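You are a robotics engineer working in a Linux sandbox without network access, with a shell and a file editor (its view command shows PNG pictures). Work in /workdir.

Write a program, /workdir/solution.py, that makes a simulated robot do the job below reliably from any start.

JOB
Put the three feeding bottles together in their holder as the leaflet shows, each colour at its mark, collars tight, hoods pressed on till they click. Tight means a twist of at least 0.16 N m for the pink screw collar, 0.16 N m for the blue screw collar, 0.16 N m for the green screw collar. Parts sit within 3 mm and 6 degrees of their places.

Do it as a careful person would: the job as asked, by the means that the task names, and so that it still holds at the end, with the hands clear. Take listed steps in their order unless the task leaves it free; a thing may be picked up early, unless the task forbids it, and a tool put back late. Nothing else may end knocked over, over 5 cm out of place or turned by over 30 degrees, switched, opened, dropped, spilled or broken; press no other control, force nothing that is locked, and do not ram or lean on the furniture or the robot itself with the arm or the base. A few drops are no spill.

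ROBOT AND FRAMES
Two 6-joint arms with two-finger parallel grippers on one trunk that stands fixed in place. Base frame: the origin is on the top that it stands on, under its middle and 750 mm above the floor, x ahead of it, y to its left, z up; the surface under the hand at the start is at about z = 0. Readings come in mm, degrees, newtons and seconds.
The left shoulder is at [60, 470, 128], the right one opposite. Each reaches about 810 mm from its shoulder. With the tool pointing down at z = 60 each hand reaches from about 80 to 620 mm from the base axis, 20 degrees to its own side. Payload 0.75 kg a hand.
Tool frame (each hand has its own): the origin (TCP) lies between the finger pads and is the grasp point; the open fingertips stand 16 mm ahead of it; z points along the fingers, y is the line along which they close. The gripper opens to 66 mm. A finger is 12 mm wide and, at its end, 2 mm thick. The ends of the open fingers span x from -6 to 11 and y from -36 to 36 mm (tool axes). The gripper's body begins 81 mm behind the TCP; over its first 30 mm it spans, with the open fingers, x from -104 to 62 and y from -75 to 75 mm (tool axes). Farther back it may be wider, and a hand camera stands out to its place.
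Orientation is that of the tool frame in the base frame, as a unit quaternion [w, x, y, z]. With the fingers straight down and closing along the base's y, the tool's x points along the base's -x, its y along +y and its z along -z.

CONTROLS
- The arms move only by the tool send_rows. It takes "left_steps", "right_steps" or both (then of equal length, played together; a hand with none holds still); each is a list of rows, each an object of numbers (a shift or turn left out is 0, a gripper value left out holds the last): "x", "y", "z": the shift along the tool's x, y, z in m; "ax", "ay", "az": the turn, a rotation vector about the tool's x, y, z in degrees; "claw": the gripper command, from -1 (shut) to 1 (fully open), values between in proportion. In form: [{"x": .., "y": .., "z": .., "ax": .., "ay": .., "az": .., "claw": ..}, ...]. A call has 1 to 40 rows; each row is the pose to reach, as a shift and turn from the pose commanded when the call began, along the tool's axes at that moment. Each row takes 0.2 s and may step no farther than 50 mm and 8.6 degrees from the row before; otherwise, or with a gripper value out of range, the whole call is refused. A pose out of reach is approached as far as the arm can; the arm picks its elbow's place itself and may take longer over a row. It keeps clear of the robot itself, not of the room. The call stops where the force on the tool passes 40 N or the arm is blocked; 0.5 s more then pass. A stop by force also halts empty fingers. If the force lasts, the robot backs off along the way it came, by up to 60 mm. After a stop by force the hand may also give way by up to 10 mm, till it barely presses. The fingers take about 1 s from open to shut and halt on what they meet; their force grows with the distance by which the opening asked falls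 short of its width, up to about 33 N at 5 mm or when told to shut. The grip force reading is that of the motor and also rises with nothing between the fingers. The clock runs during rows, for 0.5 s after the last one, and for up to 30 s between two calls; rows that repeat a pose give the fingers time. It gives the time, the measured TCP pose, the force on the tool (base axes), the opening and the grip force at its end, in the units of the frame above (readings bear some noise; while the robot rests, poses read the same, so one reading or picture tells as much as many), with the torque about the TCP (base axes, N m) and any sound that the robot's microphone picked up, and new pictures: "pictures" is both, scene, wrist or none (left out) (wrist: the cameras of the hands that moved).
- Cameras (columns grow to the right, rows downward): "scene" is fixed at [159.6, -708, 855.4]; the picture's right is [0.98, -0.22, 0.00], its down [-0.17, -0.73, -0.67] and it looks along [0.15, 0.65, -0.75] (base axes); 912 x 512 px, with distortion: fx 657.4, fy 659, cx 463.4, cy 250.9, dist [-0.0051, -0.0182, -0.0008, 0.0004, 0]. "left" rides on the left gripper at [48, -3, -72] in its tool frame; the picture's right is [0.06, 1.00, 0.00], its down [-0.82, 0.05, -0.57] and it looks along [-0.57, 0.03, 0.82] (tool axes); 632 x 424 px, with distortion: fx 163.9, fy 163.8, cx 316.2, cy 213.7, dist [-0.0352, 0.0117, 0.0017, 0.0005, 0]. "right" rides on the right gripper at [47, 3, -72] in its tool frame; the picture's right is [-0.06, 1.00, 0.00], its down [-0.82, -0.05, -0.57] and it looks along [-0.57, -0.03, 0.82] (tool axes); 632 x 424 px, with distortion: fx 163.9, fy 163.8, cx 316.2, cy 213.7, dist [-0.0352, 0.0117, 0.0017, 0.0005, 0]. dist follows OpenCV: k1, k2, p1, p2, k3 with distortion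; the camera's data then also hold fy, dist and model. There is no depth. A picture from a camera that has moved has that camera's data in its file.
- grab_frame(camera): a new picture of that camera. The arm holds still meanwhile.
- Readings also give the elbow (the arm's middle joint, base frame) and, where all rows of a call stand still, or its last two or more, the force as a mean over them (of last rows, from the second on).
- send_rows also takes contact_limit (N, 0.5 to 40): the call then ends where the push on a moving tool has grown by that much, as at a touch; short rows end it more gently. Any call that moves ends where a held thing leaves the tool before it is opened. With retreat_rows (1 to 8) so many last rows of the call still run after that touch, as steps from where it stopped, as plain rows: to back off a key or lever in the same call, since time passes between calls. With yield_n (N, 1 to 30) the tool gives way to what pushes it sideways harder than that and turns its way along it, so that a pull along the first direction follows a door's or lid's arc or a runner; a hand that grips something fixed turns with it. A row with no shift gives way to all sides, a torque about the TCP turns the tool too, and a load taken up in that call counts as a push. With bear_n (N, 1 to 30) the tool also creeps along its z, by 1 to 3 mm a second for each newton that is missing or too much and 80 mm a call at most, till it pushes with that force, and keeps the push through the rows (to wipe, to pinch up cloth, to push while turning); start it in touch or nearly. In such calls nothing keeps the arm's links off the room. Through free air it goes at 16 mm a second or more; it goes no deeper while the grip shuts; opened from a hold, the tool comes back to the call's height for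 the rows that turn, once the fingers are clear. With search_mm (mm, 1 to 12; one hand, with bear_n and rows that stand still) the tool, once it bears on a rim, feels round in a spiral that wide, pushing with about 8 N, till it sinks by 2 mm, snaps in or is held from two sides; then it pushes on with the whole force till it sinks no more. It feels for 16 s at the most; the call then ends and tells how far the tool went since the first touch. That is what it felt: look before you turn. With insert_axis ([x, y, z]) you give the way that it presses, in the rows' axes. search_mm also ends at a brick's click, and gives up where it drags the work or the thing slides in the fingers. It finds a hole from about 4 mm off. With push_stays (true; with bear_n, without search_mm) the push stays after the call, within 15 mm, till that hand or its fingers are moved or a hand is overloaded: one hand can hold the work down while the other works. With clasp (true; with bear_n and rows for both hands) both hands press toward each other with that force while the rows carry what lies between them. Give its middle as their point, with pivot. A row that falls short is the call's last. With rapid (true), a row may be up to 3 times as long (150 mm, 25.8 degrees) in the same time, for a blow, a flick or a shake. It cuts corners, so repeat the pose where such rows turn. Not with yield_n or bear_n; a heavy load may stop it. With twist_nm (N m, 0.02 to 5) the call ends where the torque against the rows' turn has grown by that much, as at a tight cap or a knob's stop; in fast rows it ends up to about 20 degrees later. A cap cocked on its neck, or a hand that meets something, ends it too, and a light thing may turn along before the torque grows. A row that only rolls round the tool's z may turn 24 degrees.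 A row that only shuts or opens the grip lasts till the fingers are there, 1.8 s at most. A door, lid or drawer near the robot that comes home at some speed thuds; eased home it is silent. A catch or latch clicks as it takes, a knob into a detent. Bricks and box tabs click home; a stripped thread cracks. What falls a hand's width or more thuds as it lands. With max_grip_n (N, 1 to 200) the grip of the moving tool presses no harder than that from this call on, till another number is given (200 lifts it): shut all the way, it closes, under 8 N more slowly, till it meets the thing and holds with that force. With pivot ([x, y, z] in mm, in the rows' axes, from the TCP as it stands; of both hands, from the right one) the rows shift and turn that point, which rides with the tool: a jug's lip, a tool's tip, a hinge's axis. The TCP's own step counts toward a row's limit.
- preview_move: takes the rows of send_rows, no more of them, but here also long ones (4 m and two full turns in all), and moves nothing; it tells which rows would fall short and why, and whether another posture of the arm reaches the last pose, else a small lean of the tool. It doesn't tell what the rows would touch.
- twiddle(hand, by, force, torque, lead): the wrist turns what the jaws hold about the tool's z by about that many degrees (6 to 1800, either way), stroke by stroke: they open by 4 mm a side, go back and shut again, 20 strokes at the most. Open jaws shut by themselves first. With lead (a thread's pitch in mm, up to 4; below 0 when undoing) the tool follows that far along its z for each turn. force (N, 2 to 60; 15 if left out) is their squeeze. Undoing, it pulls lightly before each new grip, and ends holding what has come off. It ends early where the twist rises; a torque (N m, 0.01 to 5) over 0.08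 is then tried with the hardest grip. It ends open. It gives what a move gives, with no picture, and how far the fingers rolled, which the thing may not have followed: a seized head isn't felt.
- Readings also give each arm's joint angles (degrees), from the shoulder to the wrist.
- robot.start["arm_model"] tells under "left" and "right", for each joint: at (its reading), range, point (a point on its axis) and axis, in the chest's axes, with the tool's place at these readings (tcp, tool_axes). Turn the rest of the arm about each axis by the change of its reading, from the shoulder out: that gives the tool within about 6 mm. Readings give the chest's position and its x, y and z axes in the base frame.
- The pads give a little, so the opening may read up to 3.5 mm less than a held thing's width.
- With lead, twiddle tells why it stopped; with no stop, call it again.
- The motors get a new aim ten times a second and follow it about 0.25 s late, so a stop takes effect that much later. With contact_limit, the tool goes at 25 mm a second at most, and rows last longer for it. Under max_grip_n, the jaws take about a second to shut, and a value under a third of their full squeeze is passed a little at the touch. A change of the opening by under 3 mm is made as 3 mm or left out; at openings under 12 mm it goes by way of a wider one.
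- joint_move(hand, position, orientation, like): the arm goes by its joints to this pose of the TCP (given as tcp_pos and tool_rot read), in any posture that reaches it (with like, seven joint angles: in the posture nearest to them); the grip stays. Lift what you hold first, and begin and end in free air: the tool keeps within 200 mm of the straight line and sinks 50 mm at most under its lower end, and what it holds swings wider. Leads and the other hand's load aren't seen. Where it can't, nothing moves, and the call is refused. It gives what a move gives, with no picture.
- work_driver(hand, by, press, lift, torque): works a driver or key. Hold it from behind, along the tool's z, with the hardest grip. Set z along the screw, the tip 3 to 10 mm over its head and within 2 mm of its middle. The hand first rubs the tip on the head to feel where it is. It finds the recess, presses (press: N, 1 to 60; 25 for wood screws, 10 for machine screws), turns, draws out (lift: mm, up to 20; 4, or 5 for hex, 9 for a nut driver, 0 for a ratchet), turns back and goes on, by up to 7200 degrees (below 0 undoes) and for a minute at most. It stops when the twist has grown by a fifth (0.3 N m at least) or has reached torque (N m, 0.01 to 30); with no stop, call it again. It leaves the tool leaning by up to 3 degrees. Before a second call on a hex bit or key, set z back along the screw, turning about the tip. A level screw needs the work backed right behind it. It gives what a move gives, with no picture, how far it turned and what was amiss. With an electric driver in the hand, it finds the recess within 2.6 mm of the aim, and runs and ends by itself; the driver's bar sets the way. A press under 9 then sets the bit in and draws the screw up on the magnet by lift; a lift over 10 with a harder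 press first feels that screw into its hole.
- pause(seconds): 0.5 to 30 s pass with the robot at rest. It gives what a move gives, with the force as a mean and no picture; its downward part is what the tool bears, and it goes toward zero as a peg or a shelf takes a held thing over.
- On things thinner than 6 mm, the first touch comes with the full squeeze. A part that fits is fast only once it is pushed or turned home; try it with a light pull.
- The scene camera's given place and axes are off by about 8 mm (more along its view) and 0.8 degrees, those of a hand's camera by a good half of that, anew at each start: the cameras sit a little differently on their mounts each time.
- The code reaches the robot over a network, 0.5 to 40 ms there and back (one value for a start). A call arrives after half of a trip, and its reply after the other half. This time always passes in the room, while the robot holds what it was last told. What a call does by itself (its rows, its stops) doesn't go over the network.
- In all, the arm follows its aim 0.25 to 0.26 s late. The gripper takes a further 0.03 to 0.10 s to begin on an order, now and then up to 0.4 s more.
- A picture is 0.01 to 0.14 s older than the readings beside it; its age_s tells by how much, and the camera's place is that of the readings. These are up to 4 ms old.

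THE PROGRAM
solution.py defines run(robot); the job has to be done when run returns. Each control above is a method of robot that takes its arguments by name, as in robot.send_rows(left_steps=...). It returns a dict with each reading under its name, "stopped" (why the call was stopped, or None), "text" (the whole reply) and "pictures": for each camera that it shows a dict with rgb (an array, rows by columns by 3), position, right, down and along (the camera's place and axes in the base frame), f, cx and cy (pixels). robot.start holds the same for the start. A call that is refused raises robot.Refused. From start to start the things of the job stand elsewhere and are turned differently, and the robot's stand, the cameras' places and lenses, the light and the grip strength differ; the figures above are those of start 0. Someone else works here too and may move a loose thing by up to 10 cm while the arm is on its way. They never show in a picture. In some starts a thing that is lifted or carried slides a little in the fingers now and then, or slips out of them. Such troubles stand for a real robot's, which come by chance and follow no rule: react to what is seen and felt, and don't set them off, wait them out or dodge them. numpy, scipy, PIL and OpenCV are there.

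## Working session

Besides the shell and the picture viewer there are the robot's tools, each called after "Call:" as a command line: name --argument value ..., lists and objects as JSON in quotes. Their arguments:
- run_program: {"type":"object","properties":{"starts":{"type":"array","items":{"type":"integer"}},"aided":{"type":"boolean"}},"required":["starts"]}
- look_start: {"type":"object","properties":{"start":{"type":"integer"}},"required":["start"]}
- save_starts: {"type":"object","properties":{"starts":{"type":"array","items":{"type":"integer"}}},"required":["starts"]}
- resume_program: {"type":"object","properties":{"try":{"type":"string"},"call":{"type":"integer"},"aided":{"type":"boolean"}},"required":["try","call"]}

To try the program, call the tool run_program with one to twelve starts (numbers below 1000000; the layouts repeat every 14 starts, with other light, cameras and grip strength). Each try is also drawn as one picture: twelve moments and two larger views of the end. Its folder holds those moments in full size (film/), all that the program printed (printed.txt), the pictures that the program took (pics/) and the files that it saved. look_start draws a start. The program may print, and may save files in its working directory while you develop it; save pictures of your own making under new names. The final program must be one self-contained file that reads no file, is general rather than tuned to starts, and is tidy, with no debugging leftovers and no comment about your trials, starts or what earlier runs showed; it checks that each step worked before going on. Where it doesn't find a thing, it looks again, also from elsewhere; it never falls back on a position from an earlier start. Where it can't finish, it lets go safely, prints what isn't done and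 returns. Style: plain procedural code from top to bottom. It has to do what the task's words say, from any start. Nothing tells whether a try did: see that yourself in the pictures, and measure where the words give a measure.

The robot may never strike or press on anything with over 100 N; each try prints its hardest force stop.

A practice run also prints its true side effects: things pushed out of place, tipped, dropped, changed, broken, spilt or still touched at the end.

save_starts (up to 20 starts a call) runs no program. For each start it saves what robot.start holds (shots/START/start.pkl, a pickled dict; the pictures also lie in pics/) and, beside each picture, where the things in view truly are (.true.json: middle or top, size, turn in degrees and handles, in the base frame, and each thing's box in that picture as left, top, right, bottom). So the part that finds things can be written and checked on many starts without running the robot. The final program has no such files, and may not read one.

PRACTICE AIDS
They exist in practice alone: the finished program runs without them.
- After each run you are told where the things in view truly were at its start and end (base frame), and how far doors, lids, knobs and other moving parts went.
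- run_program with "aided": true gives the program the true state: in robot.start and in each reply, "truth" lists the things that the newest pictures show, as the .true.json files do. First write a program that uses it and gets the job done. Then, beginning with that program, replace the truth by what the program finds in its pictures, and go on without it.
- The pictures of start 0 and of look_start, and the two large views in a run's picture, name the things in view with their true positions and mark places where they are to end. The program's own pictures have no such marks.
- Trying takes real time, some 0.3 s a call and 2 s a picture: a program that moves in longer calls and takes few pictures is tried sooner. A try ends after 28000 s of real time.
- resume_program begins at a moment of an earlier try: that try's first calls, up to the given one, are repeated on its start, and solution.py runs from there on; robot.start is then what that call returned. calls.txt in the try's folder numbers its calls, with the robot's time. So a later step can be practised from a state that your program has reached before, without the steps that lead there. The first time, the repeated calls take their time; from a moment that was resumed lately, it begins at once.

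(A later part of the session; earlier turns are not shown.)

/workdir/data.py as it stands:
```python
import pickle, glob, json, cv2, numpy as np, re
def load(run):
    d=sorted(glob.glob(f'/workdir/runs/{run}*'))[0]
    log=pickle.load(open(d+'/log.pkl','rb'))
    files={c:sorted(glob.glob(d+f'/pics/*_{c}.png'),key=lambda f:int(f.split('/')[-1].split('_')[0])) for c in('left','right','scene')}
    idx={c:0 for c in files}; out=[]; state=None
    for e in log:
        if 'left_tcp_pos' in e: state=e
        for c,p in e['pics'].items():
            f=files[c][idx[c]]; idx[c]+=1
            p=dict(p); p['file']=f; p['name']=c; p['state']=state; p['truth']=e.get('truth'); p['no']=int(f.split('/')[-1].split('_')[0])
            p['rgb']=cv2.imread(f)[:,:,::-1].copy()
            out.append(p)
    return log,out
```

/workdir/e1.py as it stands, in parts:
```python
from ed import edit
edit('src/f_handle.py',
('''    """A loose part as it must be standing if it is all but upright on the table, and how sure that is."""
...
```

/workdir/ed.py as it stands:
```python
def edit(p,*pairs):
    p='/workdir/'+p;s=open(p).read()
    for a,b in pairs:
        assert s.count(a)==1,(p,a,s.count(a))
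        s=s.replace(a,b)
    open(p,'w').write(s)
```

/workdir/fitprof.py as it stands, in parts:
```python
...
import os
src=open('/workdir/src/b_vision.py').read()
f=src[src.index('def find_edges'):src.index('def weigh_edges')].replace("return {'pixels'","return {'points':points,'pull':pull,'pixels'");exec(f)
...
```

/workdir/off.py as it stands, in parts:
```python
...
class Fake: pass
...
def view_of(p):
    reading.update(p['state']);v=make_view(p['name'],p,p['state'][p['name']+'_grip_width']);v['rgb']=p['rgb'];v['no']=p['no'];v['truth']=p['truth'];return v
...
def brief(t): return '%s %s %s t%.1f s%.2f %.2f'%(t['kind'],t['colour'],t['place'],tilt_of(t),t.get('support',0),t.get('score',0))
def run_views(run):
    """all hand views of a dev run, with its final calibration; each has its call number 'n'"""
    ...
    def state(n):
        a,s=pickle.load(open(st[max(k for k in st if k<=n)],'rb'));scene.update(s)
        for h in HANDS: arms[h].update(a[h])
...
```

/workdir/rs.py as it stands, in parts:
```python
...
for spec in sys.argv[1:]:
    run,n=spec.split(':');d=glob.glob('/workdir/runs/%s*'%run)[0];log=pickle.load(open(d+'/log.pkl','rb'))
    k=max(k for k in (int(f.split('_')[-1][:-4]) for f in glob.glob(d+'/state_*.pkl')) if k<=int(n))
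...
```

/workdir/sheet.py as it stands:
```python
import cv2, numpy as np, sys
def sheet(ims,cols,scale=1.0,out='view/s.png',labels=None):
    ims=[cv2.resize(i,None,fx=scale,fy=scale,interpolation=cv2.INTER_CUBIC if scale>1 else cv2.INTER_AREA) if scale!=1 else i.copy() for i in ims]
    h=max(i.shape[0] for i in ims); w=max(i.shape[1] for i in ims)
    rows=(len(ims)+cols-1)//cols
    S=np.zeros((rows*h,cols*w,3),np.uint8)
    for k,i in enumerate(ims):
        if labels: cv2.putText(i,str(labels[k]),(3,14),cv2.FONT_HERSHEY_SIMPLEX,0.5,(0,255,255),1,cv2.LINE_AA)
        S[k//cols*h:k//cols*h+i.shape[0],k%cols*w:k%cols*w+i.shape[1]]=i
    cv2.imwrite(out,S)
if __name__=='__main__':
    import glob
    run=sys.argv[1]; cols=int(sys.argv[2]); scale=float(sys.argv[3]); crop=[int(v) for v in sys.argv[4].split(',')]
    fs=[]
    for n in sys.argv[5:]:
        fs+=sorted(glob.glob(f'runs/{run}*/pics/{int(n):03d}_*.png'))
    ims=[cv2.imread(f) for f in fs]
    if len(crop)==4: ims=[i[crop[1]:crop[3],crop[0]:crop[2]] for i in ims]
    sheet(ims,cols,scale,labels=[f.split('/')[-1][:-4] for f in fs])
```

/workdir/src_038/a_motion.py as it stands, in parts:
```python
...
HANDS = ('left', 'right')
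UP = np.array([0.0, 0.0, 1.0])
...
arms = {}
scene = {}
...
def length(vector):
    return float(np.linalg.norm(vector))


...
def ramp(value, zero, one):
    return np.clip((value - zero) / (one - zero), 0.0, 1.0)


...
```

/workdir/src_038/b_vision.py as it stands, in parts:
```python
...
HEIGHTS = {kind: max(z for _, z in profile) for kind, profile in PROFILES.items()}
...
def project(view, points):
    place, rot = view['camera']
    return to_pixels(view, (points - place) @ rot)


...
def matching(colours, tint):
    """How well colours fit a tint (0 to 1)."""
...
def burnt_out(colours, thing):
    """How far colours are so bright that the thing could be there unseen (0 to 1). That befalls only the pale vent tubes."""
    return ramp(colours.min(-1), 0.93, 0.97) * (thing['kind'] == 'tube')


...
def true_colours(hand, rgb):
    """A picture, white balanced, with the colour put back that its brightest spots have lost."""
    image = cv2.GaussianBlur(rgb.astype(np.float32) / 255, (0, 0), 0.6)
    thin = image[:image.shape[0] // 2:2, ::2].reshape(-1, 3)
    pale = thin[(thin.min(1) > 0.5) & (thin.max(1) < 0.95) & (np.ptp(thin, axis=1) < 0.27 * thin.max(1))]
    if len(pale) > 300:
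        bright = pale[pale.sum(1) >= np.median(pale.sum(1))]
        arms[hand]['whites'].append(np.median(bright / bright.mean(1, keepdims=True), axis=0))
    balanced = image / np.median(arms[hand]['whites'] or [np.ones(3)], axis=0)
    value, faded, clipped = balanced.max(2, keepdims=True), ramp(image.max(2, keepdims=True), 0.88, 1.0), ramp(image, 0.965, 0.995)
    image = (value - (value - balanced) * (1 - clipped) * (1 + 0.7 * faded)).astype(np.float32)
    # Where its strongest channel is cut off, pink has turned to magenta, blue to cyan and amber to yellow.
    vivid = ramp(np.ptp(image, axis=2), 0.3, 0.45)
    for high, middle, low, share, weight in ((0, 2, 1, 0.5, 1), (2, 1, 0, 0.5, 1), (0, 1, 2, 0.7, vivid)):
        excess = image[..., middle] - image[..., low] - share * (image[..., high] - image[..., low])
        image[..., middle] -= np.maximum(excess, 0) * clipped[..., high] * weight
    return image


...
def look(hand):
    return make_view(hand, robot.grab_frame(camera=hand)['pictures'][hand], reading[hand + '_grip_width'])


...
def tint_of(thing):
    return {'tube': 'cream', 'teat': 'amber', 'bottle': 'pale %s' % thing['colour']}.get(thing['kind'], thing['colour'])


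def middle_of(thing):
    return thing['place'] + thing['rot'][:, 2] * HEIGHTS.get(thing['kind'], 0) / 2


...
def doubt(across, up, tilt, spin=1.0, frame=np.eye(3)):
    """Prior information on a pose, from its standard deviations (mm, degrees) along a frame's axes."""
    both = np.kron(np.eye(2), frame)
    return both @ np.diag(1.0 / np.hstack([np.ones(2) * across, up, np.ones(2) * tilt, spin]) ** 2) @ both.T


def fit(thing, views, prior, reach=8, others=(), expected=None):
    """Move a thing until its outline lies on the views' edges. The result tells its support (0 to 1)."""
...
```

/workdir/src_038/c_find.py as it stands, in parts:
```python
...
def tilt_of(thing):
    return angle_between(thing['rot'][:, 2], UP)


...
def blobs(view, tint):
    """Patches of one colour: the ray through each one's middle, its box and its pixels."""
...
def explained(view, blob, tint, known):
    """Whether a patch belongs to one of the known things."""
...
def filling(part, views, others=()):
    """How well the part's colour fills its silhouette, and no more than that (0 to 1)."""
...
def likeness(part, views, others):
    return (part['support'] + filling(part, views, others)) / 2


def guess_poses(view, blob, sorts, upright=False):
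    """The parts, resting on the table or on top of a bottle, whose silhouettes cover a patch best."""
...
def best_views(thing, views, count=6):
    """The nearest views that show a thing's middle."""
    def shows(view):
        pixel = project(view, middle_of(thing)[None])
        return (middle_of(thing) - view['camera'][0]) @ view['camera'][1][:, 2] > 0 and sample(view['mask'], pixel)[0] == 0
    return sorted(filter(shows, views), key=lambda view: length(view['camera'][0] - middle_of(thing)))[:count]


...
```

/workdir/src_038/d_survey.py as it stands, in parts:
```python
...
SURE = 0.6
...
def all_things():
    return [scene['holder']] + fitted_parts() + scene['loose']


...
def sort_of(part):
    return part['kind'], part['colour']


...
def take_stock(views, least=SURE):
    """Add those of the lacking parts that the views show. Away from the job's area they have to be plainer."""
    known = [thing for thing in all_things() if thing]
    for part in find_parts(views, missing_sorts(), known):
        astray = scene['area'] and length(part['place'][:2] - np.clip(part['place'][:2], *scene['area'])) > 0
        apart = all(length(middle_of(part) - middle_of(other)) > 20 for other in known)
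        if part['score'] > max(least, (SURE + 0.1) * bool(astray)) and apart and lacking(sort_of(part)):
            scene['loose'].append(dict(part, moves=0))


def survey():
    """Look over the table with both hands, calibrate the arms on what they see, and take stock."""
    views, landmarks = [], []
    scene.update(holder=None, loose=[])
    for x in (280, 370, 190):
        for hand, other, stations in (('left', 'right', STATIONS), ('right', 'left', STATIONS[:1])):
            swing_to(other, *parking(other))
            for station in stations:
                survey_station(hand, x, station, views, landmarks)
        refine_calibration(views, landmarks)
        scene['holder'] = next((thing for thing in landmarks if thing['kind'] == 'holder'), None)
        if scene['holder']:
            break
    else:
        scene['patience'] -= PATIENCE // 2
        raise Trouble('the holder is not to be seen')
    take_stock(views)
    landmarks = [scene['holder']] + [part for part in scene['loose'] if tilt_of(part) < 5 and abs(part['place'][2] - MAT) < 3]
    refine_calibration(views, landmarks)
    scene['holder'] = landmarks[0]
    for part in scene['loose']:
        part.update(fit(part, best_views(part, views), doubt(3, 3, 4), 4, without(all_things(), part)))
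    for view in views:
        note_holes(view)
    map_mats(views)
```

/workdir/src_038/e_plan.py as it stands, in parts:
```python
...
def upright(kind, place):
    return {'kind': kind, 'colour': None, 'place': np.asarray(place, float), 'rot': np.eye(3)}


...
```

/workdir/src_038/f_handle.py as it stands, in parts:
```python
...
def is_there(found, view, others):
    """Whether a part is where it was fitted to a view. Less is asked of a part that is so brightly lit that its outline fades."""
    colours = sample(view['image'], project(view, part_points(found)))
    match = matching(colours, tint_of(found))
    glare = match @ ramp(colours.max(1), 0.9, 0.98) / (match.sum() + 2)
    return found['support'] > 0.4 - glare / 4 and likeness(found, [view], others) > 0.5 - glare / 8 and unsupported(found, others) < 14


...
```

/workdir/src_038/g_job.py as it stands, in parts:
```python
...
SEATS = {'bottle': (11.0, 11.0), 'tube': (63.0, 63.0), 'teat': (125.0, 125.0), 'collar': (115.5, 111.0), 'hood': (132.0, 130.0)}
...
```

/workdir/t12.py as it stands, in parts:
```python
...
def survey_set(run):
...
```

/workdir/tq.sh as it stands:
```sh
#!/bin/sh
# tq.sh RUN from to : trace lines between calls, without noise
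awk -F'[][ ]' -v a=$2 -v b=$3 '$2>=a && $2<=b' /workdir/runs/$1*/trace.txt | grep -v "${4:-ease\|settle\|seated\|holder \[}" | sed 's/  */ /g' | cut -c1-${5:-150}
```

Call:
run_program --starts '[501,508,511]' --aided true

```text
start 501: the program ran to its end; ended at 1576 s after 884 calls; force stops 0; side effects: none; picture: runs/039_start501/film.png
truly, at the start (base frame, mm): bottle holder middle [239.0, 192.0, 17.0], turned -90.0 degrees; pink feeding bottle middle [338.0, 448.0, 64.0], turned -77.0 degrees; air vent tube middle [207.0, 464.0, 19.0], turned 166.0 degrees; rubber teat middle [232.0, -17.0, 28.0], turned 14.0 degrees; blue feeding bottle middle [370.0, 370.0, 64.0], turned -90.0 degrees; air vent tube middle [248.0, 488.0, 45.0], turned -151.0 degrees; rubber teat middle [187.0, -106.0, 28.0], turned -85.0 degrees; green feeding bottle middle [370.0, 520.0, 64.0], turned -90.0 degrees; air vent tube middle [156.0, 350.0, 13.0], turned 59.0 degrees; rubber teat middle [224.0, -169.0, 28.0], turned 167.0 degrees; pink screw collar middle [306.0, -191.0, 21.0], turned 82.0 degrees; pink teat hood middle [383.0, -125.0, 29.0], turned -94.0 degrees; blue screw collar middle [298.0, -44.0, 21.0], turned -94.0 degrees; blue teat hood middle [378.0, -200.0, 29.0], turned -94.0 degrees; green screw collar middle [293.0, -119.0, 21.0], turned -94.0 degrees; green teat hood middle [388.0, -50.0, 29.0], turned -94.0 degrees
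truly, at the end (base frame, mm): bottle holder middle [239.0, 191.0, 17.0], turned -90.0 degrees; pink feeding bottle middle [245.0, 273.0, 67.0], turned -135.0 degrees; blue feeding bottle middle [246.0, 191.0, 67.0], turned 178.0 degrees; green feeding bottle middle [245.0, 109.0, 67.0], turned -157.0 degrees; pink screw collar middle [245.0, 273.0, 124.0], turned -115.0 degrees; pink teat hood middle [245.0, 273.0, 152.0], turned -129.0 degrees; blue screw collar middle [246.0, 191.0, 124.0], turned 46.0 degrees; blue teat hood middle [246.0, 191.0, 152.0], turned -90.0 degrees; green screw collar middle [245.0, 109.0, 124.0], turned 63.0 degrees; green teat hood middle [245.0, 109.0, 152.0], turned 160.0 degrees; teat drying board middle [300.0, -121.0, 4.0], turned -94.0 degrees; bottle drying board middle [310.0, 445.0, 23.0], turned -90.0 degrees; lantern base middle [433.0, 159.0, 20.0], turned -94.0 degrees; chayote middle [280.0, -500.0, 34.0], turned -130.0 degrees; rice bowl middle [480.0, -340.0, 32.0], turned -90.0 degrees; white basket middle [310.0, -480.0, 28.0], turned -90.0 degrees
not to be found: tube
the bottle has slipped out of the left hand
sim 1576 real 2025 cpu 140 calls 885 mem 198

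start 508: the program ran to its end; ended at 1243 s after 757 calls; force stops 0; side effects: none; picture: runs/039_start508/film.png
truly, at the start (base frame, mm): bottle holder middle [227.0, 168.0, 17.0], turned -91.0 degrees; pink feeding bottle middle [370.0, 445.0, 64.0], turned -90.0 degrees; air vent tube middle [208.0, 533.0, 45.0], turned 31.0 degrees; rubber teat middle [253.0, -34.0, 28.0], turned -25.0 degrees; blue feeding bottle middle [370.0, 370.0, 64.0], turned -90.0 degrees; air vent tube middle [205.0, 405.0, 45.0], turned -135.0 degrees; rubber teat middle [182.0, -36.0, 26.0], turned 72.0 degrees; green feeding bottle middle [400.0, 547.0, 64.0], turned 11.0 degrees; air vent tube middle [279.0, 529.0, 45.0], turned 124.0 degrees; rubber teat middle [240.0, -120.0, 28.0], turned -173.0 degrees; pink screw collar middle [315.0, -170.0, 21.0], turned -90.0 degrees; pink teat hood middle [405.0, -95.0, 29.0], turned -90.0 degrees; blue screw collar middle [315.0, -20.0, 21.0], turned -90.0 degrees; blue teat hood middle [405.0, -170.0, 29.0], turned -90.0 degrees; green screw collar middle [315.0, -95.0, 21.0], turned -90.0 degrees; green teat hood middle [405.0, -20.0, 29.0], turned -90.0 degrees
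truly, at the end (base frame, mm): bottle holder middle [227.0, 167.0, 17.0], turned -91.0 degrees; pink feeding bottle middle [235.0, 249.0, 67.0], turned -135.0 degrees; blue feeding bottle middle [234.0, 167.0, 67.0], turned -93.0 degrees; green feeding bottle middle [233.0, 85.0, 67.0], turned -61.0 degrees; pink screw collar middle [235.0, 249.0, 124.0], turned 59.0 degrees; pink teat hood middle [235.0, 249.0, 152.0], turned -121.0 degrees; blue screw collar middle [234.0, 167.0, 124.0], turned 96.0 degrees; blue teat hood middle [234.0, 167.0, 152.0], turned -128.0 degrees; green screw collar middle [233.0, 85.0, 124.0], turned 54.0 degrees; green teat hood middle [233.0, 85.0, 152.0], turned -135.0 degrees; lantern base middle [429.0, 189.0, 20.0], turned -88.0 degrees; bottle drying board middle [310.0, 445.0, 23.0], turned -90.0 degrees; teat drying board middle [320.0, -95.0, 4.0], turned -90.0 degrees; rice bowl middle [480.0, -340.0, 32.0], turned -90.0 degrees; chayote middle [280.0, -500.0, 34.0], turned -130.0 degrees; white basket middle [310.0, -480.0, 28.0], turned -90.0 degrees
the bottle has slipped out of the left hand
the blue hood is not where it was
sim 1242 real 1652 cpu 114 calls 758 mem 197

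start 511: the program ran to its end; ended at 1319 s after 817 calls; force stops 0; side effects: none; picture: runs/039_start511/film.png
truly, at the start (base frame, mm): bottle holder middle [212.0, 190.0, 17.0], turned 124.0 degrees; pink feeding bottle middle [370.0, 445.0, 64.0], turned -90.0 degrees; air vent tube middle [282.0, 540.0, 45.0], turned 119.0 degrees; rubber teat middle [208.0, -30.0, 28.0], turned -58.0 degrees; blue feeding bottle middle [370.0, 370.0, 64.0], turned -90.0 degrees; air vent tube middle [203.0, 453.0, 18.0], turned 64.0 degrees; rubber teat middle [202.0, -105.0, 28.0], turned -141.0 degrees; green feeding bottle middle [405.0, 516.0, 64.0], turned -94.0 degrees; air vent tube middle [228.0, 359.0, 45.0], turned 173.0 degrees; rubber teat middle [180.0, -195.0, 28.0], turned -152.0 degrees; pink screw collar middle [285.0, -192.0, 21.0], turned 92.0 degrees; pink teat hood middle [392.0, -124.0, 29.0], turned -88.0 degrees; blue screw collar middle [283.0, -28.0, 21.0], turned 80.0 degrees; blue teat hood middle [394.0, -199.0, 29.0], turned -88.0 degrees; green screw collar middle [302.0, -127.0, 21.0], turned -88.0 degrees; green teat hood middle [390.0, -49.0, 29.0], turned -88.0 degrees
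truly, at the end (base frame, mm): bottle holder middle [212.0, 190.0, 17.0], turned 124.0 degrees; pink feeding bottle middle [253.0, 118.0, 67.0], turned 175.0 degrees; blue feeding bottle middle [207.0, 186.0, 67.0], turned 179.0 degrees; green feeding bottle middle [162.0, 254.0, 67.0], turned -50.0 degrees; pink screw collar middle [253.0, 118.0, 124.0], turned -60.0 degrees; pink teat hood middle [253.0, 118.0, 152.0], turned -79.0 degrees; blue screw collar middle [207.0, 186.0, 124.0], turned -125.0 degrees; blue teat hood middle [207.0, 186.0, 152.0], turned -60.0 degrees; green screw collar middle [162.0, 254.0, 124.0], turned 132.0 degrees; green teat hood middle [162.0, 254.0, 152.0], turned -85.0 degrees; teat drying board middle [307.0, -126.0, 4.0], turned -88.0 degrees; lantern base middle [436.0, 171.0, 20.0], turned -93.0 degrees; bottle drying board middle [315.0, 444.0, 23.0], turned -90.0 degrees; rice bowl middle [480.0, -340.0, 32.0], turned -90.0 degrees; chayote middle [280.0, -500.0, 34.0], turned -130.0 degrees; white basket middle [310.0, -480.0, 28.0], turned -90.0 degrees
the green collar does not sit in its place
sim 1319 real 1787 cpu 117 calls 818 mem 196
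```

```bash
cd /workdir && cp sol_038.py solution.py; ./tq.sh 039_start501 0 330 "ease\|settle\|seated\|holder \[\|held\|grip\| look" 170
```

```text
[39 87s] found green hood [391. -48.1 28.7] t0.2 s0.88/1.00 0.91 TRUE [388, -50, 29] t0 y-94
[39 87s] found pink hood [ 385.7 -122.8 29.2] t0.2 s0.86/1.00 0.89 TRUE [383, -125, 29] t0 y-94
[39 87s] found blue hood [ 380.7 -197.5 29.5] t0.8 s0.88/1.00 0.89 TRUE [378, -200, 29] t0 y-94
[39 87s] found teat [ 227.3 -165.9 27.3] t0.4 s0.88/1.00 0.87 TRUE [224, -169, 28] t0 y167
[39 87s] found teat [ 190.2 -103.7 27.4] t0.3 s0.84/1.00 0.85 TRUE [187, -106, 28] t0 y-85
[39 87s] found blue bottle [373.8 372.2 63.4] t0.7 s0.77/1.00 0.83 TRUE [370, 370, 64] t0 y-90
[39 87s] found green collar [ 296.4 -116.9 22. ] t0.2 s0.82/1.00 0.82 TRUE [293, -119, 21] t0 y-94
[39 87s] found pink collar [ 308.4 -188.5 22.1] t0.6 s0.80/1.00 0.81 TRUE [306, -191, 21] t0 y82
[39 87s] found pink bottle [341.8 449.4 62.9] t0.8 s0.73/1.00 0.79 TRUE [338, 448, 64] t0 y-77
[39 87s] found blue collar [301.6 -42.2 21.4] t0.3 s0.82/1.00 0.78 TRUE [298, -44, 21] t0 y-94
[39 87s] found green bottle [374. 521.3 63.2] t0.7 s0.63/1.00 0.67 TRUE [370, 520, 64] t0 y-90
[39 87s] found tube [160.1 351.6 14.2] t75.0 s0.78/1.00 0.71 TRUE [156, 350, 13] t76 y59
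[39 87s] found teat [235.7 -14.6 27.8] t0.3 s0.59/1.00 0.66 TRUE [232, -17, 28] t0 y14
[39 87s] found tube [211.9 465.6 18.9] t74.7 s0.64/1.00 0.65 TRUE [207, 464, 19] t72 y166
[39 87s] left [ 1.2 0.2 0.1 -2.9 -1.6 1.9] [-6.8 -1.6 5.6 -0.1 -0.9 0.5]
[39 87s] right [ 0.1 0. -0.3 0.8 -0.7 5.3] [-6.4 -2.1 4.5 -0.1 0.4 0. ]
[39 87s] SEARCH [('tube', None)] [280. 0. 0.]
[132 366s] TROUBLE not to be found: tube
[134 368s] TAKE left blue bottle [373.7 372.2 63.4] t0.7 s0.80/1.00 a0 h0.3 tries2 TRUE [370, 370, 64] t0 y-90
[142 384s] TROUBLE the bottle has slipped out of the left hand
[145 387s] SEARCH [('bottle', 'blue'), ('tube', None)] [374.9 368.3 177.8]
[151 403s] found blue bottle [374.2 371.8 62.4] t0.5 s0.78/1.00 0.83 TRUE [370, 370, 64] t0 y-92
[151 403s] TAKE left blue bottle [374.2 371.8 62.4] t0.5 s0.78/1.00 a0 h0.2 tries2 TRUE [370, 370, 64] t0 y-92
[160 417s] SET blue
[174 438s] TAKE left pink bottle [341.7 449.4 62.9] t0.8 s0.73/1.00 a0 h0.2 tries2 TRUE [338, 448, 64] t0 y-77
[183 453s] SET pink
[198 475s] TAKE left green bottle [373.9 521.3 63.2] t0.7 s0.77/1.00 a0 h0.1 tries2 TRUE [370, 520, 64] t0 y-90
[207 488s] SET green
[223 512s] TAKE left tube [160. 351.6 14.3] t75.1 s0.77/1.00 a36 h0.5 tries2 TRUE [156, 350, 13] t76 y59
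[233 532s] SET pink
[250 561s] TAKE left tube [211.8 465.6 19. ] t74.6 s0.64/1.00 a66 h0.7 tries0 TRUE [208, 465, 19] t72 y144
[259 575s] ASIDE left
[270 596s] TAKE left tube [355.9 473.4 19.8] t76.2 s0.84/0.73 a36 h0.4 tries2 TRUE [351, 473, 21] t76 y56
[283 614s] SET blue
[301 644s] SEARCH [('tube', None)] [374.9 368.3 177.8]
[313 674s] found tube [261.1 487.1 20.6] t77.0 s0.72/1.00 0.74 TRUE [256, 486, 21] t76 y-121
[313 674s] TAKE left tube [261.1 487.1 20.6] t77.0 s0.72/1.00 a48 h0.7 tries2 TRUE [256, 486, 21] t76 y-121
[325 694s] SET green
```

```bash
cd /workdir && python3 t23.py 039_start501 3 45 tube - -v -t | tail -40; cat runs/038_start508/printed.txt; ls runs/038_start508/pics | wc -l; ls runs/038_start508/pics | tail -4; cat runs/038_start508/pics/010_left.json 2>/dev/null | head -30
```

```text
21 views; truth {((248.0, 488.0, 45.0), 0), ((207.0, 464.0, 19.0), 72), ((156.0, 350.0, 13.0), 76)}
the teat is not where it was
not to be found: teat
the teat is not where it was
things have moved round the teat
the way to the green hood is blocked
496
988_right.json
988_right.png
996_right.json
996_right.pngTraceback (most recent call last):
  File "/workdir/t23.py", line 8, in <module>
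    known=[t for t in all_things() if sort_of(t)!=sort or any(t is f for f in fitted_parts())]
                                      ~~~~~~~^^^
  File "/workdir/src/d_survey.py", line 94, in sort_of
    return part['kind'], part['colour']
           ~~~~^^^^^^^^
TypeError: 'NoneType' object is not subscriptable
```

```bash
cd /workdir && cat > t34.py <<'EOF'
"""t34.py RUN first last kind x y z: a part's fit and crops at a given (calibrated) middle in each view"""
exec(open("off.py").read())
cv2.setNumThreads(1)
run,a,b,kind=sys.argv[1],int(sys.argv[2]),int(sys.argv[3]),sys.argv[4];c=np.array(sys.argv[5:8],float)
V=run_views(run);V.state(max(a,40));vs=[V[n] for n in V.calls if a<=n<=b]
part=upright(kind,c-HEIGHTS[kind]/2*UP);known=[t for t in all_things() if length(middle_of(t)-c)>15]
best=best_views(part,vs,8);f=fit(part,best[:6],doubt(12,4,10),8,known);print(brief(f),'seen %.2f fill %.2f'%(f['seen'],filling(f,best[:6],known)))
ims=[];ims2=[]
for v in best:
    g=fit(f,[v],doubt(.3,.3,.3),4,known);bl=[(bb,explained(v,bb,tint_of(f),known)) for bb in blobs(v,tint_of(f)) if length(np.cross(middle_of(f)-v['camera'][0],bb['ray']))<45]
    print(v['no'],'d%.0f s%.2f seen%.2f fill%.2f'%(length(c-v['camera'][0]),g['support'],g['seen'],filling(f,[v],known)),[(list(map(int,bb['box'])),e,['t%.0f o%.2f'%(tilt_of(p),p['overlap']) for p in guess_poses(v,bb,[(kind,None)])]) for bb,e in bl])
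    u=project(v,c[None])[0];h=int(11000/length(c-v['camera'][0]))+6;x=np.r_[u-h,u+h].astype(int).clip(0)
    ims.append(cv2.resize(v['rgb'][x[1]:x[3],x[0]:x[2],::-1],(200,200),interpolation=cv2.INTER_CUBIC))
    ims2.append(cv2.resize(cv2.merge([(255*matching(v['image'],tint_of(f))).astype(np.uint8)]*3)[x[1]:x[3],x[0]:x[2]],(200,200),interpolation=cv2.INTER_NEAREST))
cv2.imwrite('view/a.png',np.vstack([np.hstack(ims),np.hstack(ims2)]))
EOF
python3 t34.py 039_start501 3 39 tube 252.5 489.5 45
```

```text
tube None [252.01 489.92   7.97] t0.6 s0.55 0.00 seen 1.00 fill 0.55
23 d261 s0.45 seen0.57 fill0.43 [([295, 137, 16, 20], False, []), ([276, 142, 18, 19], True, [])]
26 d266 s0.45 seen1.00 fill0.54 [([309, 112, 21, 27], True, ['t180 o0.57']), ([324, 145, 24, 21], False, [])]
28 d279 s0.64 seen0.63 fill0.40 [([336, 153, 15, 22], True, ['t75 o0.52']), ([323, 182, 13, 9], False, [])]
31 d282 s0.53 seen0.87 fill0.63 [([299, 174, 36, 27], True, ['t75 o0.54', 't75 o0.52'])]
21 d299 s0.70 seen1.00 fill0.72 [([424, 90, 47, 35], False, ['t0 o0.68'])]
18 d370 s0.54 seen0.95 fill0.51 [([327, 225, 16, 16], True, []), ([318, 238, 5, 13], False, []), ([317, 254, 10, 6], False, [])]
3 d441 s0.69 seen0.93 fill0.68 [([523, 79, 74, 88], True, []), ([576, 146, 36, 20], False, []), ([545, 141, 52, 26], False, [])]
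16 d510 s0.60 seen0.92 fill0.45 [([335, 286, 9, 11], False, [])]
```

View /workdir/view/a.png

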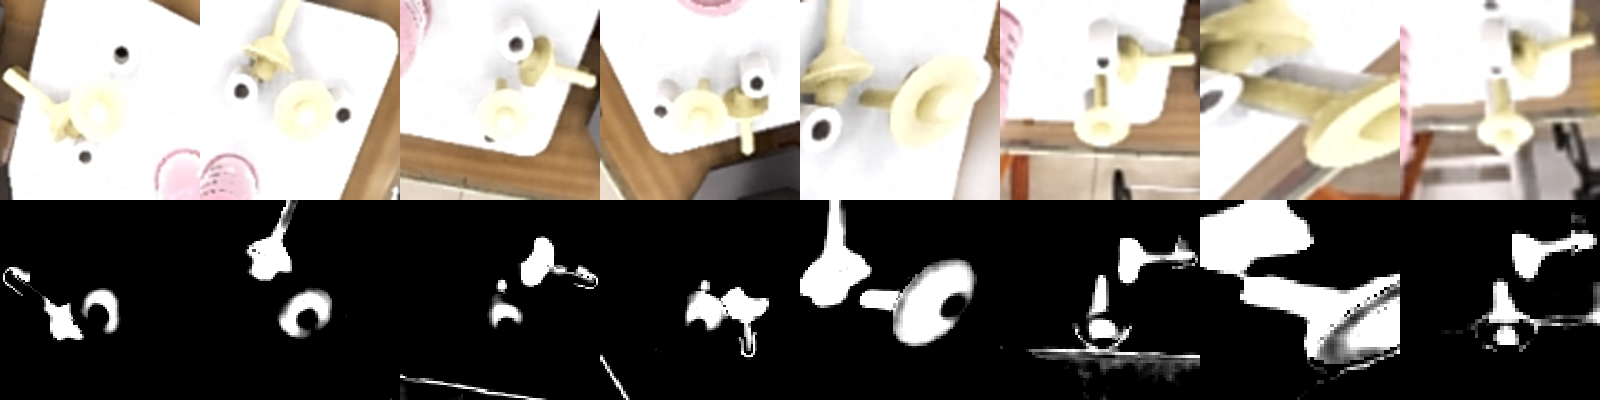

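```bash
cd /workdir && cat > t35.py <<'EOF'
exec(open("off.py").read())
V=run_views('039_start501');V.state(40);vs=[V[n] for n in V.calls if 3<=n<=39]
print([np.median(arms[h]['whites'],0) for h in HANDS])
v=[v for v in vs if v['no']==23][0];u=project(v,np.array([[252,490,69.]]))[0].astype(int)
hsv=cv2.cvtColor(v['image'],cv2.COLOR_RGB2HSV);m=matching(v['image'],'cream')
for dx in range(-16,17,2): print(dx,v['rgb'][u[1],u[0]+dx],v['image'][u[1],u[0]+dx],hsv[u[1],u[0]+dx],'%.2f'%m[u[1],u[0]+dx])
v=[v for v in vs if v['no']==28][0];u=project(v,np.array([[252,490,69.]]))[0].astype(int)
hsv=cv2.cvtColor(v['image'],cv2.COLOR_RGB2HSV);m=matching(v['image'],'cream')
for dx in range(-16,17,2): print(dx,v['rgb'][u[1]+dx,u[0]+5],v['image'][u[1]+dx,u[0]+5],hsv[u[1]+dx,u[0]+5],'%.2f'%m[u[1]+dx,u[0]+5])
EOF
python3 t35.py
```

```text
[array([1.05, 1.  , 0.96], dtype=float32), array([1.05, 0.99, 0.96], dtype=float32)]
-16 [254 254 211] [1.   1.   0.77] [60.    0.23  1.  ] 1.00
-14 [255 255 230] [1.   1.   0.88] [60.    0.13  1.  ] 0.57
-12 [255 255 244] [1.   1.   0.97] [60.    0.03  1.  ] 0.00
-10 [255 255 239] [1.   1.   0.94] [60.    0.06  1.  ] 0.00
-8 [255 255 233] [1.  1.  0.9] [60.    0.11  1.  ] 0.31
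-6 [255 254 225] [1.   1.   0.86] [60.    0.14  1.  ] 0.78
-4 [255 255 236] [1.   1.   0.92] [60.    0.08  1.  ] 0.00
-2 [255 255 249] [1. 1. 1.] [0. 0. 1.] 0.00
0 [254 255 250] [1.01 1.01 1.01] [0.   0.   1.01] 0.00
2 [255 255 238] [1.   1.   0.93] [60.    0.07  1.  ] 0.00
4 [255 255 217] [1.  1.  0.8] [60.   0.2  1. ] 1.00
6 [253 254 210] [1.   1.   0.76] [60.    0.24  1.  ] 1.00
8 [255 255 227] [1.   1.   0.85] [60.    0.15  1.  ] 0.86
10 [255 255 238] [1.   1.   0.93] [60.    0.07  1.  ] 0.00
12 [255 255 244] [1.   1.   0.97] [60.    0.03  1.  ] 0.00
14 [255 255 251] [1.02 1.02 1.02] [0.   0.   1.02] 0.00
16 [254 255 254] [1.03 1.03 1.03] [0.   0.   1.03] 0.00
-16 [225 220 216] [0.85 0.87 0.87] [190.72   0.03   0.87] 0.00
-14 [226 222 220] [0.85 0.87 0.89] [203.24   0.04   0.89] 0.00
-12 [230 227 221] [0.88 0.91 0.91] [183.99   0.04   0.91] 0.00
-10 [255 255 246] [1.   1.   0.99] [60.    0.01  1.  ] 0.00
-8 [255 255 247] [1. 1. 1.] [57.06  0.01  1.  ] 0.00
-6 [255 255 243] [1.   1.   0.97] [60.    0.03  1.  ] 0.00
-4 [255 255 232] [1.  1.  0.9] [60.    0.11  1.  ] 0.33
-2 [255 254 222] [1.   1.   0.83] [60.    0.17  1.  ] 1.00
0 [255 255 221] [1.   1.   0.83] [60.    0.17  1.  ] 1.00
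2 [254 253 228] [1.   1.   0.88] [60.    0.12  1.  ] 0.47
4 [255 253 236] [1.   1.   0.93] [60.    0.07  1.  ] 0.00
6 [255 254 239] [1.   1.   0.95] [60.    0.05  1.  ] 0.00
8 [255 254 243] [1.   1.   0.97] [60.    0.03  1.  ] 0.00
10 [255 255 254] [1.02 1.02 1.02] [0.   0.   1.02] 0.00
12 [254 254 254] [1.03 1.03 1.03] [0.   0.   1.03] 0.00
14 [255 255 255] [1.03 1.03 1.03] [0.   0.   1.03] 0.00
16 [255 255 253] [0.96 0.97 0.97] [182.49   0.02   0.97] 0.00
```

```bash
cd /workdir && cat > t36.py <<'EOF'
"""t36.py: scores of the true parts in all recorded surveys (cached); PATCH env = python to run after loading"""
__name__='x'
exec(open("t12.py").read())
import multiprocessing as mp,os,copy
cv2.setNumThreads(1)
def cached(run):
    f='cache/sv_%s.pkl'%run
    if not os.path.exists(f):
        vs,parts=survey_set(run);V=run_views(run);log,pics=data.load(run)
        ps=[p for p in pics if p['name']!='scene'];ns=[e['n'] for e in log for c in e['pics'] if c!='scene']
        V=run_views(run);pickle.dump(([p for n,p in zip(ns,ps) if 0<n<=39],dict(arms),dict(scene),parts),open(f,'wb'))
    ps,a,s,parts=pickle.load(open(f,'rb'));arms.update(a);scene.update(s)
    for h in HANDS: arms[h]['whites']=[]
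    [view_of(p) for p in ps];return [view_of(p) for p in ps],parts
def one(run):
    vs,parts=cached(run);out=[]
    for p in parts:
        if p['tilt']>5:
            near=[q for q in scene['loose'] if sort_of(q)==sort_of(p) and length(middle_of(q)-middle_of(p))<15]
            if not near: continue
            p=dict(near[0],tilt=p['tilt'])
        b=best_views(p,vs);f=fit(p,b,doubt(12,4,10),8,[scene['holder']])
        out.append((run[-3:],p['kind'],p['colour'],p['tilt'],likeness(f,b,[scene['holder']]),f['seen']))
    return out
exec(os.environ.get('PATCH',''))
import __main__;__main__.one=one;one.__module__='__main__'
runs={}
for d in sorted(glob.glob('runs/02[3469]*')+glob.glob('runs/03[579]*')):
    if os.path.exists(d+'/log.pkl'): runs[d[-3:]]=d[5:]
if 'lib' not in sys.argv:
    with mp.Pool(2) as p: R=sum(p.map(one,list(runs.values()),1),[])
    print(len(runs),'runs')
    for k in SEATS:
        r=sorted([x for x in R if x[1]==k],key=lambda x:x[4]*(x[5]>.5));s=np.array([x[4]*(x[5]>.5) for x in r])
        print('%-6s mean %.3f <.6: %d <.65: %d /%d'%(k,s.mean(),(s<.6).sum(),(s<.65).sum(),len(s)),' '.join('%s:%d'%(x[0],100*x[4]*(x[5]>.5)) for x in r[:12]))
EOF
time python3 t36.py
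```

```text
51 runs
bottle mean 0.779 <.6: 2 <.65: 3 /153 105:58 511:59 403:63 407:65 113:66 200:66 123:67 501:67 102:67 127:67 508:67 414:68
tube   mean 0.801 <.6: 3 <.65: 12 /153 501:54 111:56 120:59 419:60 419:60 111:60 416:63 415:63 416:63 416:63 120:64 501:64
teat   mean 0.808 <.6: 1 <.65: 5 /153 413:43 413:60 413:61 501:63 415:64 418:65 401:66 123:69 409:69 419:70 107:70 130:71
collar mean 0.804 <.6: 1 <.65: 1 /153 413:38 413:71 415:71 123:73 402:74 112:74 122:74 418:75 207:75 418:75 416:75 401:75
hood   mean 0.893 <.6: 1 <.65: 1 /153 413:56 413:83 403:83 128:84 415:84 419:85 418:85 406:85 127:85 128:87 413:87 123:87
real	6m36.118s
user	12m17.547s
sys	0m15.134s
```

```bash
cd /workdir && rm -rf /tmp/sA /tmp/sB && cp -r src /tmp/sA && cp -r src /tmp/sB && python3 - <<'EOF'
s=open('/tmp/sA/b_vision.py').read()
a="return ramp(colours.min(-1), 0.93, 0.97) * (thing['kind'] == 'tube')"
assert a in s
open('/tmp/sA/b_vision.py','w').write(s.replace(a,"return ramp(colours.min(-1), 0.88, 0.92) * ramp(colours.max(-1), 0.95, 0.99) * (thing['kind'] == 'tube')"))
a="(1 - clipped) * (1 + 0.7 * faded))"
assert a in s
open('/tmp/sB/b_vision.py','w').write(s.replace(a,"(1 - clipped) * (1 + 0.7 * faded + 1.2 * np.median(clipped, axis=2, keepdims=True) * ramp(balanced, 0.75, 0.9)))"))
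EOF
time SRC=/tmp/sA python3 t36.py; SRC=/tmp/sB python3 t36.py
```

```text
51 runs
bottle mean 0.779 <.6: 2 <.65: 3 /153 105:58 511:59 403:63 407:65 113:66 200:66 123:67 501:67 102:67 127:67 508:67 414:68
tube   mean 0.816 <.6: 0 <.65: 0 /153 501:68 127:69 419:69 111:69 501:69 127:70 123:70 400:70 120:70 120:71 416:71 419:72
teat   mean 0.808 <.6: 1 <.65: 5 /153 413:43 413:60 413:61 501:63 415:64 418:65 401:66 123:69 409:69 419:70 107:70 130:71
collar mean 0.804 <.6: 1 <.65: 1 /153 413:38 413:71 415:71 123:73 402:74 112:74 122:74 418:75 207:75 418:75 416:75 401:75
hood   mean 0.893 <.6: 1 <.65: 1 /153 413:56 413:83 403:83 128:84 415:84 419:85 418:85 406:85 127:85 128:87 413:87 123:87
51 runs
bottle mean 0.779 <.6: 2 <.65: 3 /153 105:58 511:59 403:62 113:65 407:65 200:66 123:67 501:67 102:67 127:67 508:67 414:68
tube   mean 0.818 <.6: 0 <.65: 1 /153 501:64 111:66 416:68 419:69 127:69 419:69 123:70 127:70 501:70 400:70 120:70 120:70
teat   mean 0.810 <.6: 1 <.65: 1 /153 413:58 418:65 501:66 401:66 413:68 415:68 123:69 409:69 413:70 107:70 130:71 418:71
collar mean 0.804 <.6: 1 <.65: 1 /153 413:44 413:70 123:73 402:74 415:74 112:74 122:74 416:75 418:75 207:75 418:75 203:75
hood   mean 0.894 <.6: 1 <.65: 1 /153 413:59 413:83 403:83 128:85 127:85 418:85 406:85 413:85 419:86 401:87 128:87 123:87
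real	1m58.918s
user	3m46.913s
sys	0m3.655s
```

```bash
cd /workdir && python3 - <<'EOF'
from ed import edit
edit('src/b_vision.py',("return ramp(colours.min(-1), 0.93, 0.97) * (thing['kind'] == 'tube')","return ramp(colours.min(-1), 0.88, 0.92) * ramp(colours.max(-1), 0.95, 0.99) * (thing['kind'] == 'tube')"),
("""    value, faded, clipped = balanced.max(2, keepdims=True), ramp(image.max(2, keepdims=True), 0.88, 1.0), ramp(image, 0.965, 0.995)
    image = (value - (value - balanced) * (1 - clipped) * (1 + 0.7 * faded)).astype(np.float32)
""","""    value, clipped = balanced.max(2, keepdims=True), ramp(image, 0.965, 0.995)
    faded = 0.7 * ramp(image.max(2, keepdims=True), 0.88, 1.0) + np.median(clipped, axis=2, keepdims=True) * ramp(balanced, 0.75, 0.9)
    image = (value - (value - balanced) * (1 - clipped) * (1 + faded)).astype(np.float32)
"""))
EOF
python3 t36.py; grep "found.*bottle\|SEARCH" runs/039_start511/trace.txt runs/023_start105/trace.txt | cut -c1-170
```

```text
51 runs
bottle mean 0.779 <.6: 2 <.65: 3 /153 105:58 511:59 403:62 113:65 407:65 200:66 123:67 501:67 102:67 127:67 508:67 414:68
tube   mean 0.825 <.6: 0 <.65: 0 /153 127:69 127:70 123:70 400:70 501:72 406:72 111:73 120:73 208:73 501:73 207:74 417:74
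teat   mean 0.809 <.6: 1 <.65: 2 /153 413:53 501:64 418:65 413:65 401:66 415:67 413:67 123:69 409:69 419:70 107:70 130:71
collar mean 0.804 <.6: 1 <.65: 1 /153 413:43 413:70 123:73 415:74 402:74 122:74 112:74 416:75 418:75 207:75 418:75 203:75
hood   mean 0.894 <.6: 1 <.65: 1 /153 413:59 413:83 403:83 128:84 418:85 127:85 406:85 413:86 419:86 128:87 401:87 415:87
runs/039_start511/trace.txt:[39 86s]    found blue bottle [367.7 371.2  63.5] t0.4 s0.74/1.00 0.80 TRUE [370, 370, 64] t0 y-90
runs/039_start511/trace.txt:[39 86s]    found pink bottle [367.6 446.   63.2] t0.4 s0.70/1.00 0.78 TRUE [370, 445, 64] t0 y-90
runs/039_start511/trace.txt:[39 86s]    found green bottle [402.1 516.7  64.5] t0.3 s0.59/1.00 0.66 TRUE [405, 516, 64] t0 y-94
runs/023_start105/trace.txt:[39 86s]    found blue bottle [367.1 371.1  64. ] t0.3 s0.80/1.00 0.85 TRUE [370, 370, 64] t0 y-90
runs/023_start105/trace.txt:[39 86s]    found pink bottle [367.2 446.   62.9] t0.1 s0.70/1.00 0.76 TRUE [370, 445, 64] t0 y-90
runs/023_start105/trace.txt:[39 86s]    found green bottle [401.6 516.8  64.3] t0.1 s0.63/1.00 0.67 TRUE [405, 516, 64] t0 y-94
```

```bash
cd /workdir && RULE="is_there(f,v,others)" python3 t30.py -v
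```

```text
035_start413 focus miss 0/26 (5%: 1.40) struck 0/21 false 0/107 (max 0.76)
035_start415 focus miss 0/3 (5%: 1.15) struck 0/1 false 0/15 (max 0.62)
035_start416 focus miss 0/7 (5%: 1.55) struck 0/0 false 0/27 (max 0.64)
035_start419 focus miss 0/3 (5%: 1.56) struck 0/0 false 0/15 (max 0.83)
029_start401 focus miss 0/32 (5%: 1.44) struck 1/19 false 0/142 (max 0.73)
024_start111 focus miss 0/22 (5%: 1.54) struck 0/11 false 0/93 (max 0.93)
024_start120 focus miss 0/21 (5%: 1.57) struck 0/13 false 1/91 (max 0.84)
024_start117 focus miss 0/20 (5%: 1.53) struck 0/10 false 0/86 (max 0.92)
035_start414 focus miss 0/26 (5%: 1.54) struck 0/20 false 0/114 (max 0.98)
026_start210 focus miss 0/22 (5%: 1.53) struck 0/14 false 0/94 (max 0.82)
027_start207 focus miss 0/20 (5%: 1.59) struck 0/10 false 0/88 (max 0.73)
024_start115 focus miss 0/21 (5%: 1.56) struck 0/13 false 0/90 (max 0.87)
413 886 right collar pink F True s0.58 seen1.00 f0.56 d3.7
415 48 left bottle pink F True s0.50 seen1.00 f0.61 d1.0
401 779 right hood pink P False s0.00 seen1.00 f0.00 d0.0
111 289 right teat None N False s0.22 seen1.00 f0.72 d0.0
117 259 left teat None N False s0.24 seen0.53 f0.68 d0.0
414 42 left bottle blue N False s0.36 seen1.00 f0.62 d0.0
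```

```bash
cd /workdir; sed -i "s/part=upright(kind,c-HEIGHTS\[kind\]\/2\*UP);/kind,col=(kind.split(':')+[None])[:2];part=dict(upright(kind,c-HEIGHTS[kind]\/2*UP),colour=col);/; s/\[(kind,None)\]/[(kind,col)]/; s/h=int(11000/h=int(16000/" t34.py; python3 t34.py 039_start511 3 39 bottle:green 402.1 516.7 64 | cut -c1-150
```

```text
bottle green [402.6  516.67   5.93] t0.5 s0.71 0.00 seen 1.00 fill 0.84
31 d253 s0.76 seen1.00 fill0.85 [([195, 46, 82, 65], False, ['t0 o0.89']), ([201, 60, 5, 22], False, [])]
23 d283 s0.67 seen0.74 fill0.84 [([375, 148, 63, 48], False, ['t0 o0.83', 't90 o0.78', 't90 o0.76'])]
28 d293 s0.66 seen0.30 fill0.85 [([202, 167, 56, 23], False, ['t0 o0.68', 't90 o0.68', 't90 o0.64']), ([230, 167, 25, 14], False, []), ([206, 173, 24,
26 d323 s0.74 seen1.00 fill0.83 [([311, 208, 27, 55], False, ['t0 o0.78', 't90 o0.85', 't90 o0.78']), ([313, 212, 23, 23], False, []), ([313, 235, 24,
18 d393 s0.60 seen0.53 fill0.81 [([237, 258, 25, 30], False, []), ([237, 263, 19, 12], False, [])]
16 d539 s0.79 seen0.43 fill0.85 [([279, 302, 16, 29], False, []), ([279, 314, 7, 9], False, [])]
45 d854 s0.84 seen0.19 fill0.68 []
```

View /workdir/view/a.png

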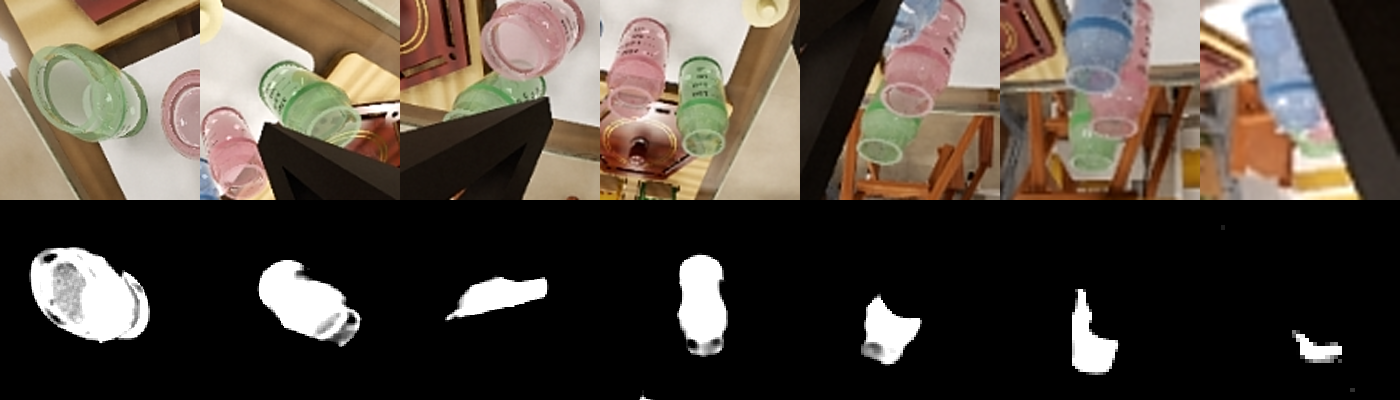

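```bash
cd /workdir && python3 - <<'EOF'
from ed import edit
edit('src/d_survey.py',("""    take_stock(views)
    landmarks = [scene['holder']]""","""    # The plainest parts come first: they tell what is hidden of the others.
    for least in (SURE + 0.1, SURE):
        take_stock(views, least)
    landmarks = [scene['holder']]"""),
("np.clip(part['place'][:2], *scene['area'])) > 0","np.clip(part['place'][:2], *scene['area'])) > 25"))
edit('src/f_handle.py',("found['support'] > 0.4 - glare / 4 and likeness(found, [view], others) > 0.5 - glare / 8","found['support'] > 0.4 - glare / 8 and likeness(found, [view], others) > 0.5 - glare / 16"))
EOF
cat > t37.py <<'EOF'
"""t37.py RUN t0 t1 [step]: contact sheet of an untraced run's hand pictures between two times"""
import sys,glob,cv2,numpy as np
d=glob.glob('runs/%s*'%sys.argv[1])[0];t0,t1=map(float,sys.argv[2:4]);step=int(sys.argv[4]) if len(sys.argv)>4 else 1
grabs=[(int(l.split()[0]),float(l.split()[1])) for l in open(d+'/calls.txt') if 'grab_frame' in l]
fs=sorted([f for f in glob.glob(d+'/pics/*.png') if not f.split('/')[-1].startswith('000')],key=lambda f:int(f.split('/')[-1].split('_')[0]))
print(len(grabs),len(fs));ims=[]
for (n,t),f in list(zip(grabs,fs)):
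    if t0<=t<=t1:
        im=cv2.resize(cv2.imread(f)[:260,56:576],(400,200),interpolation=cv2.INTER_AREA);cv2.putText(im,'%d %ds %s'%(n,t,f.split('/')[-1][:-4]),(4,192),0,.5,(0,255,255),2);ims.append(im)
ims=ims[::step][:32]
while len(ims)%4: ims.append(0*ims[0])
cv2.imwrite('view/a.png',np.vstack([np.hstack(ims[k:k+4]) for k in range(0,len(ims),4)]))
EOF
python3 t37.py 038_start508 400 660
```

```text
245 245
```

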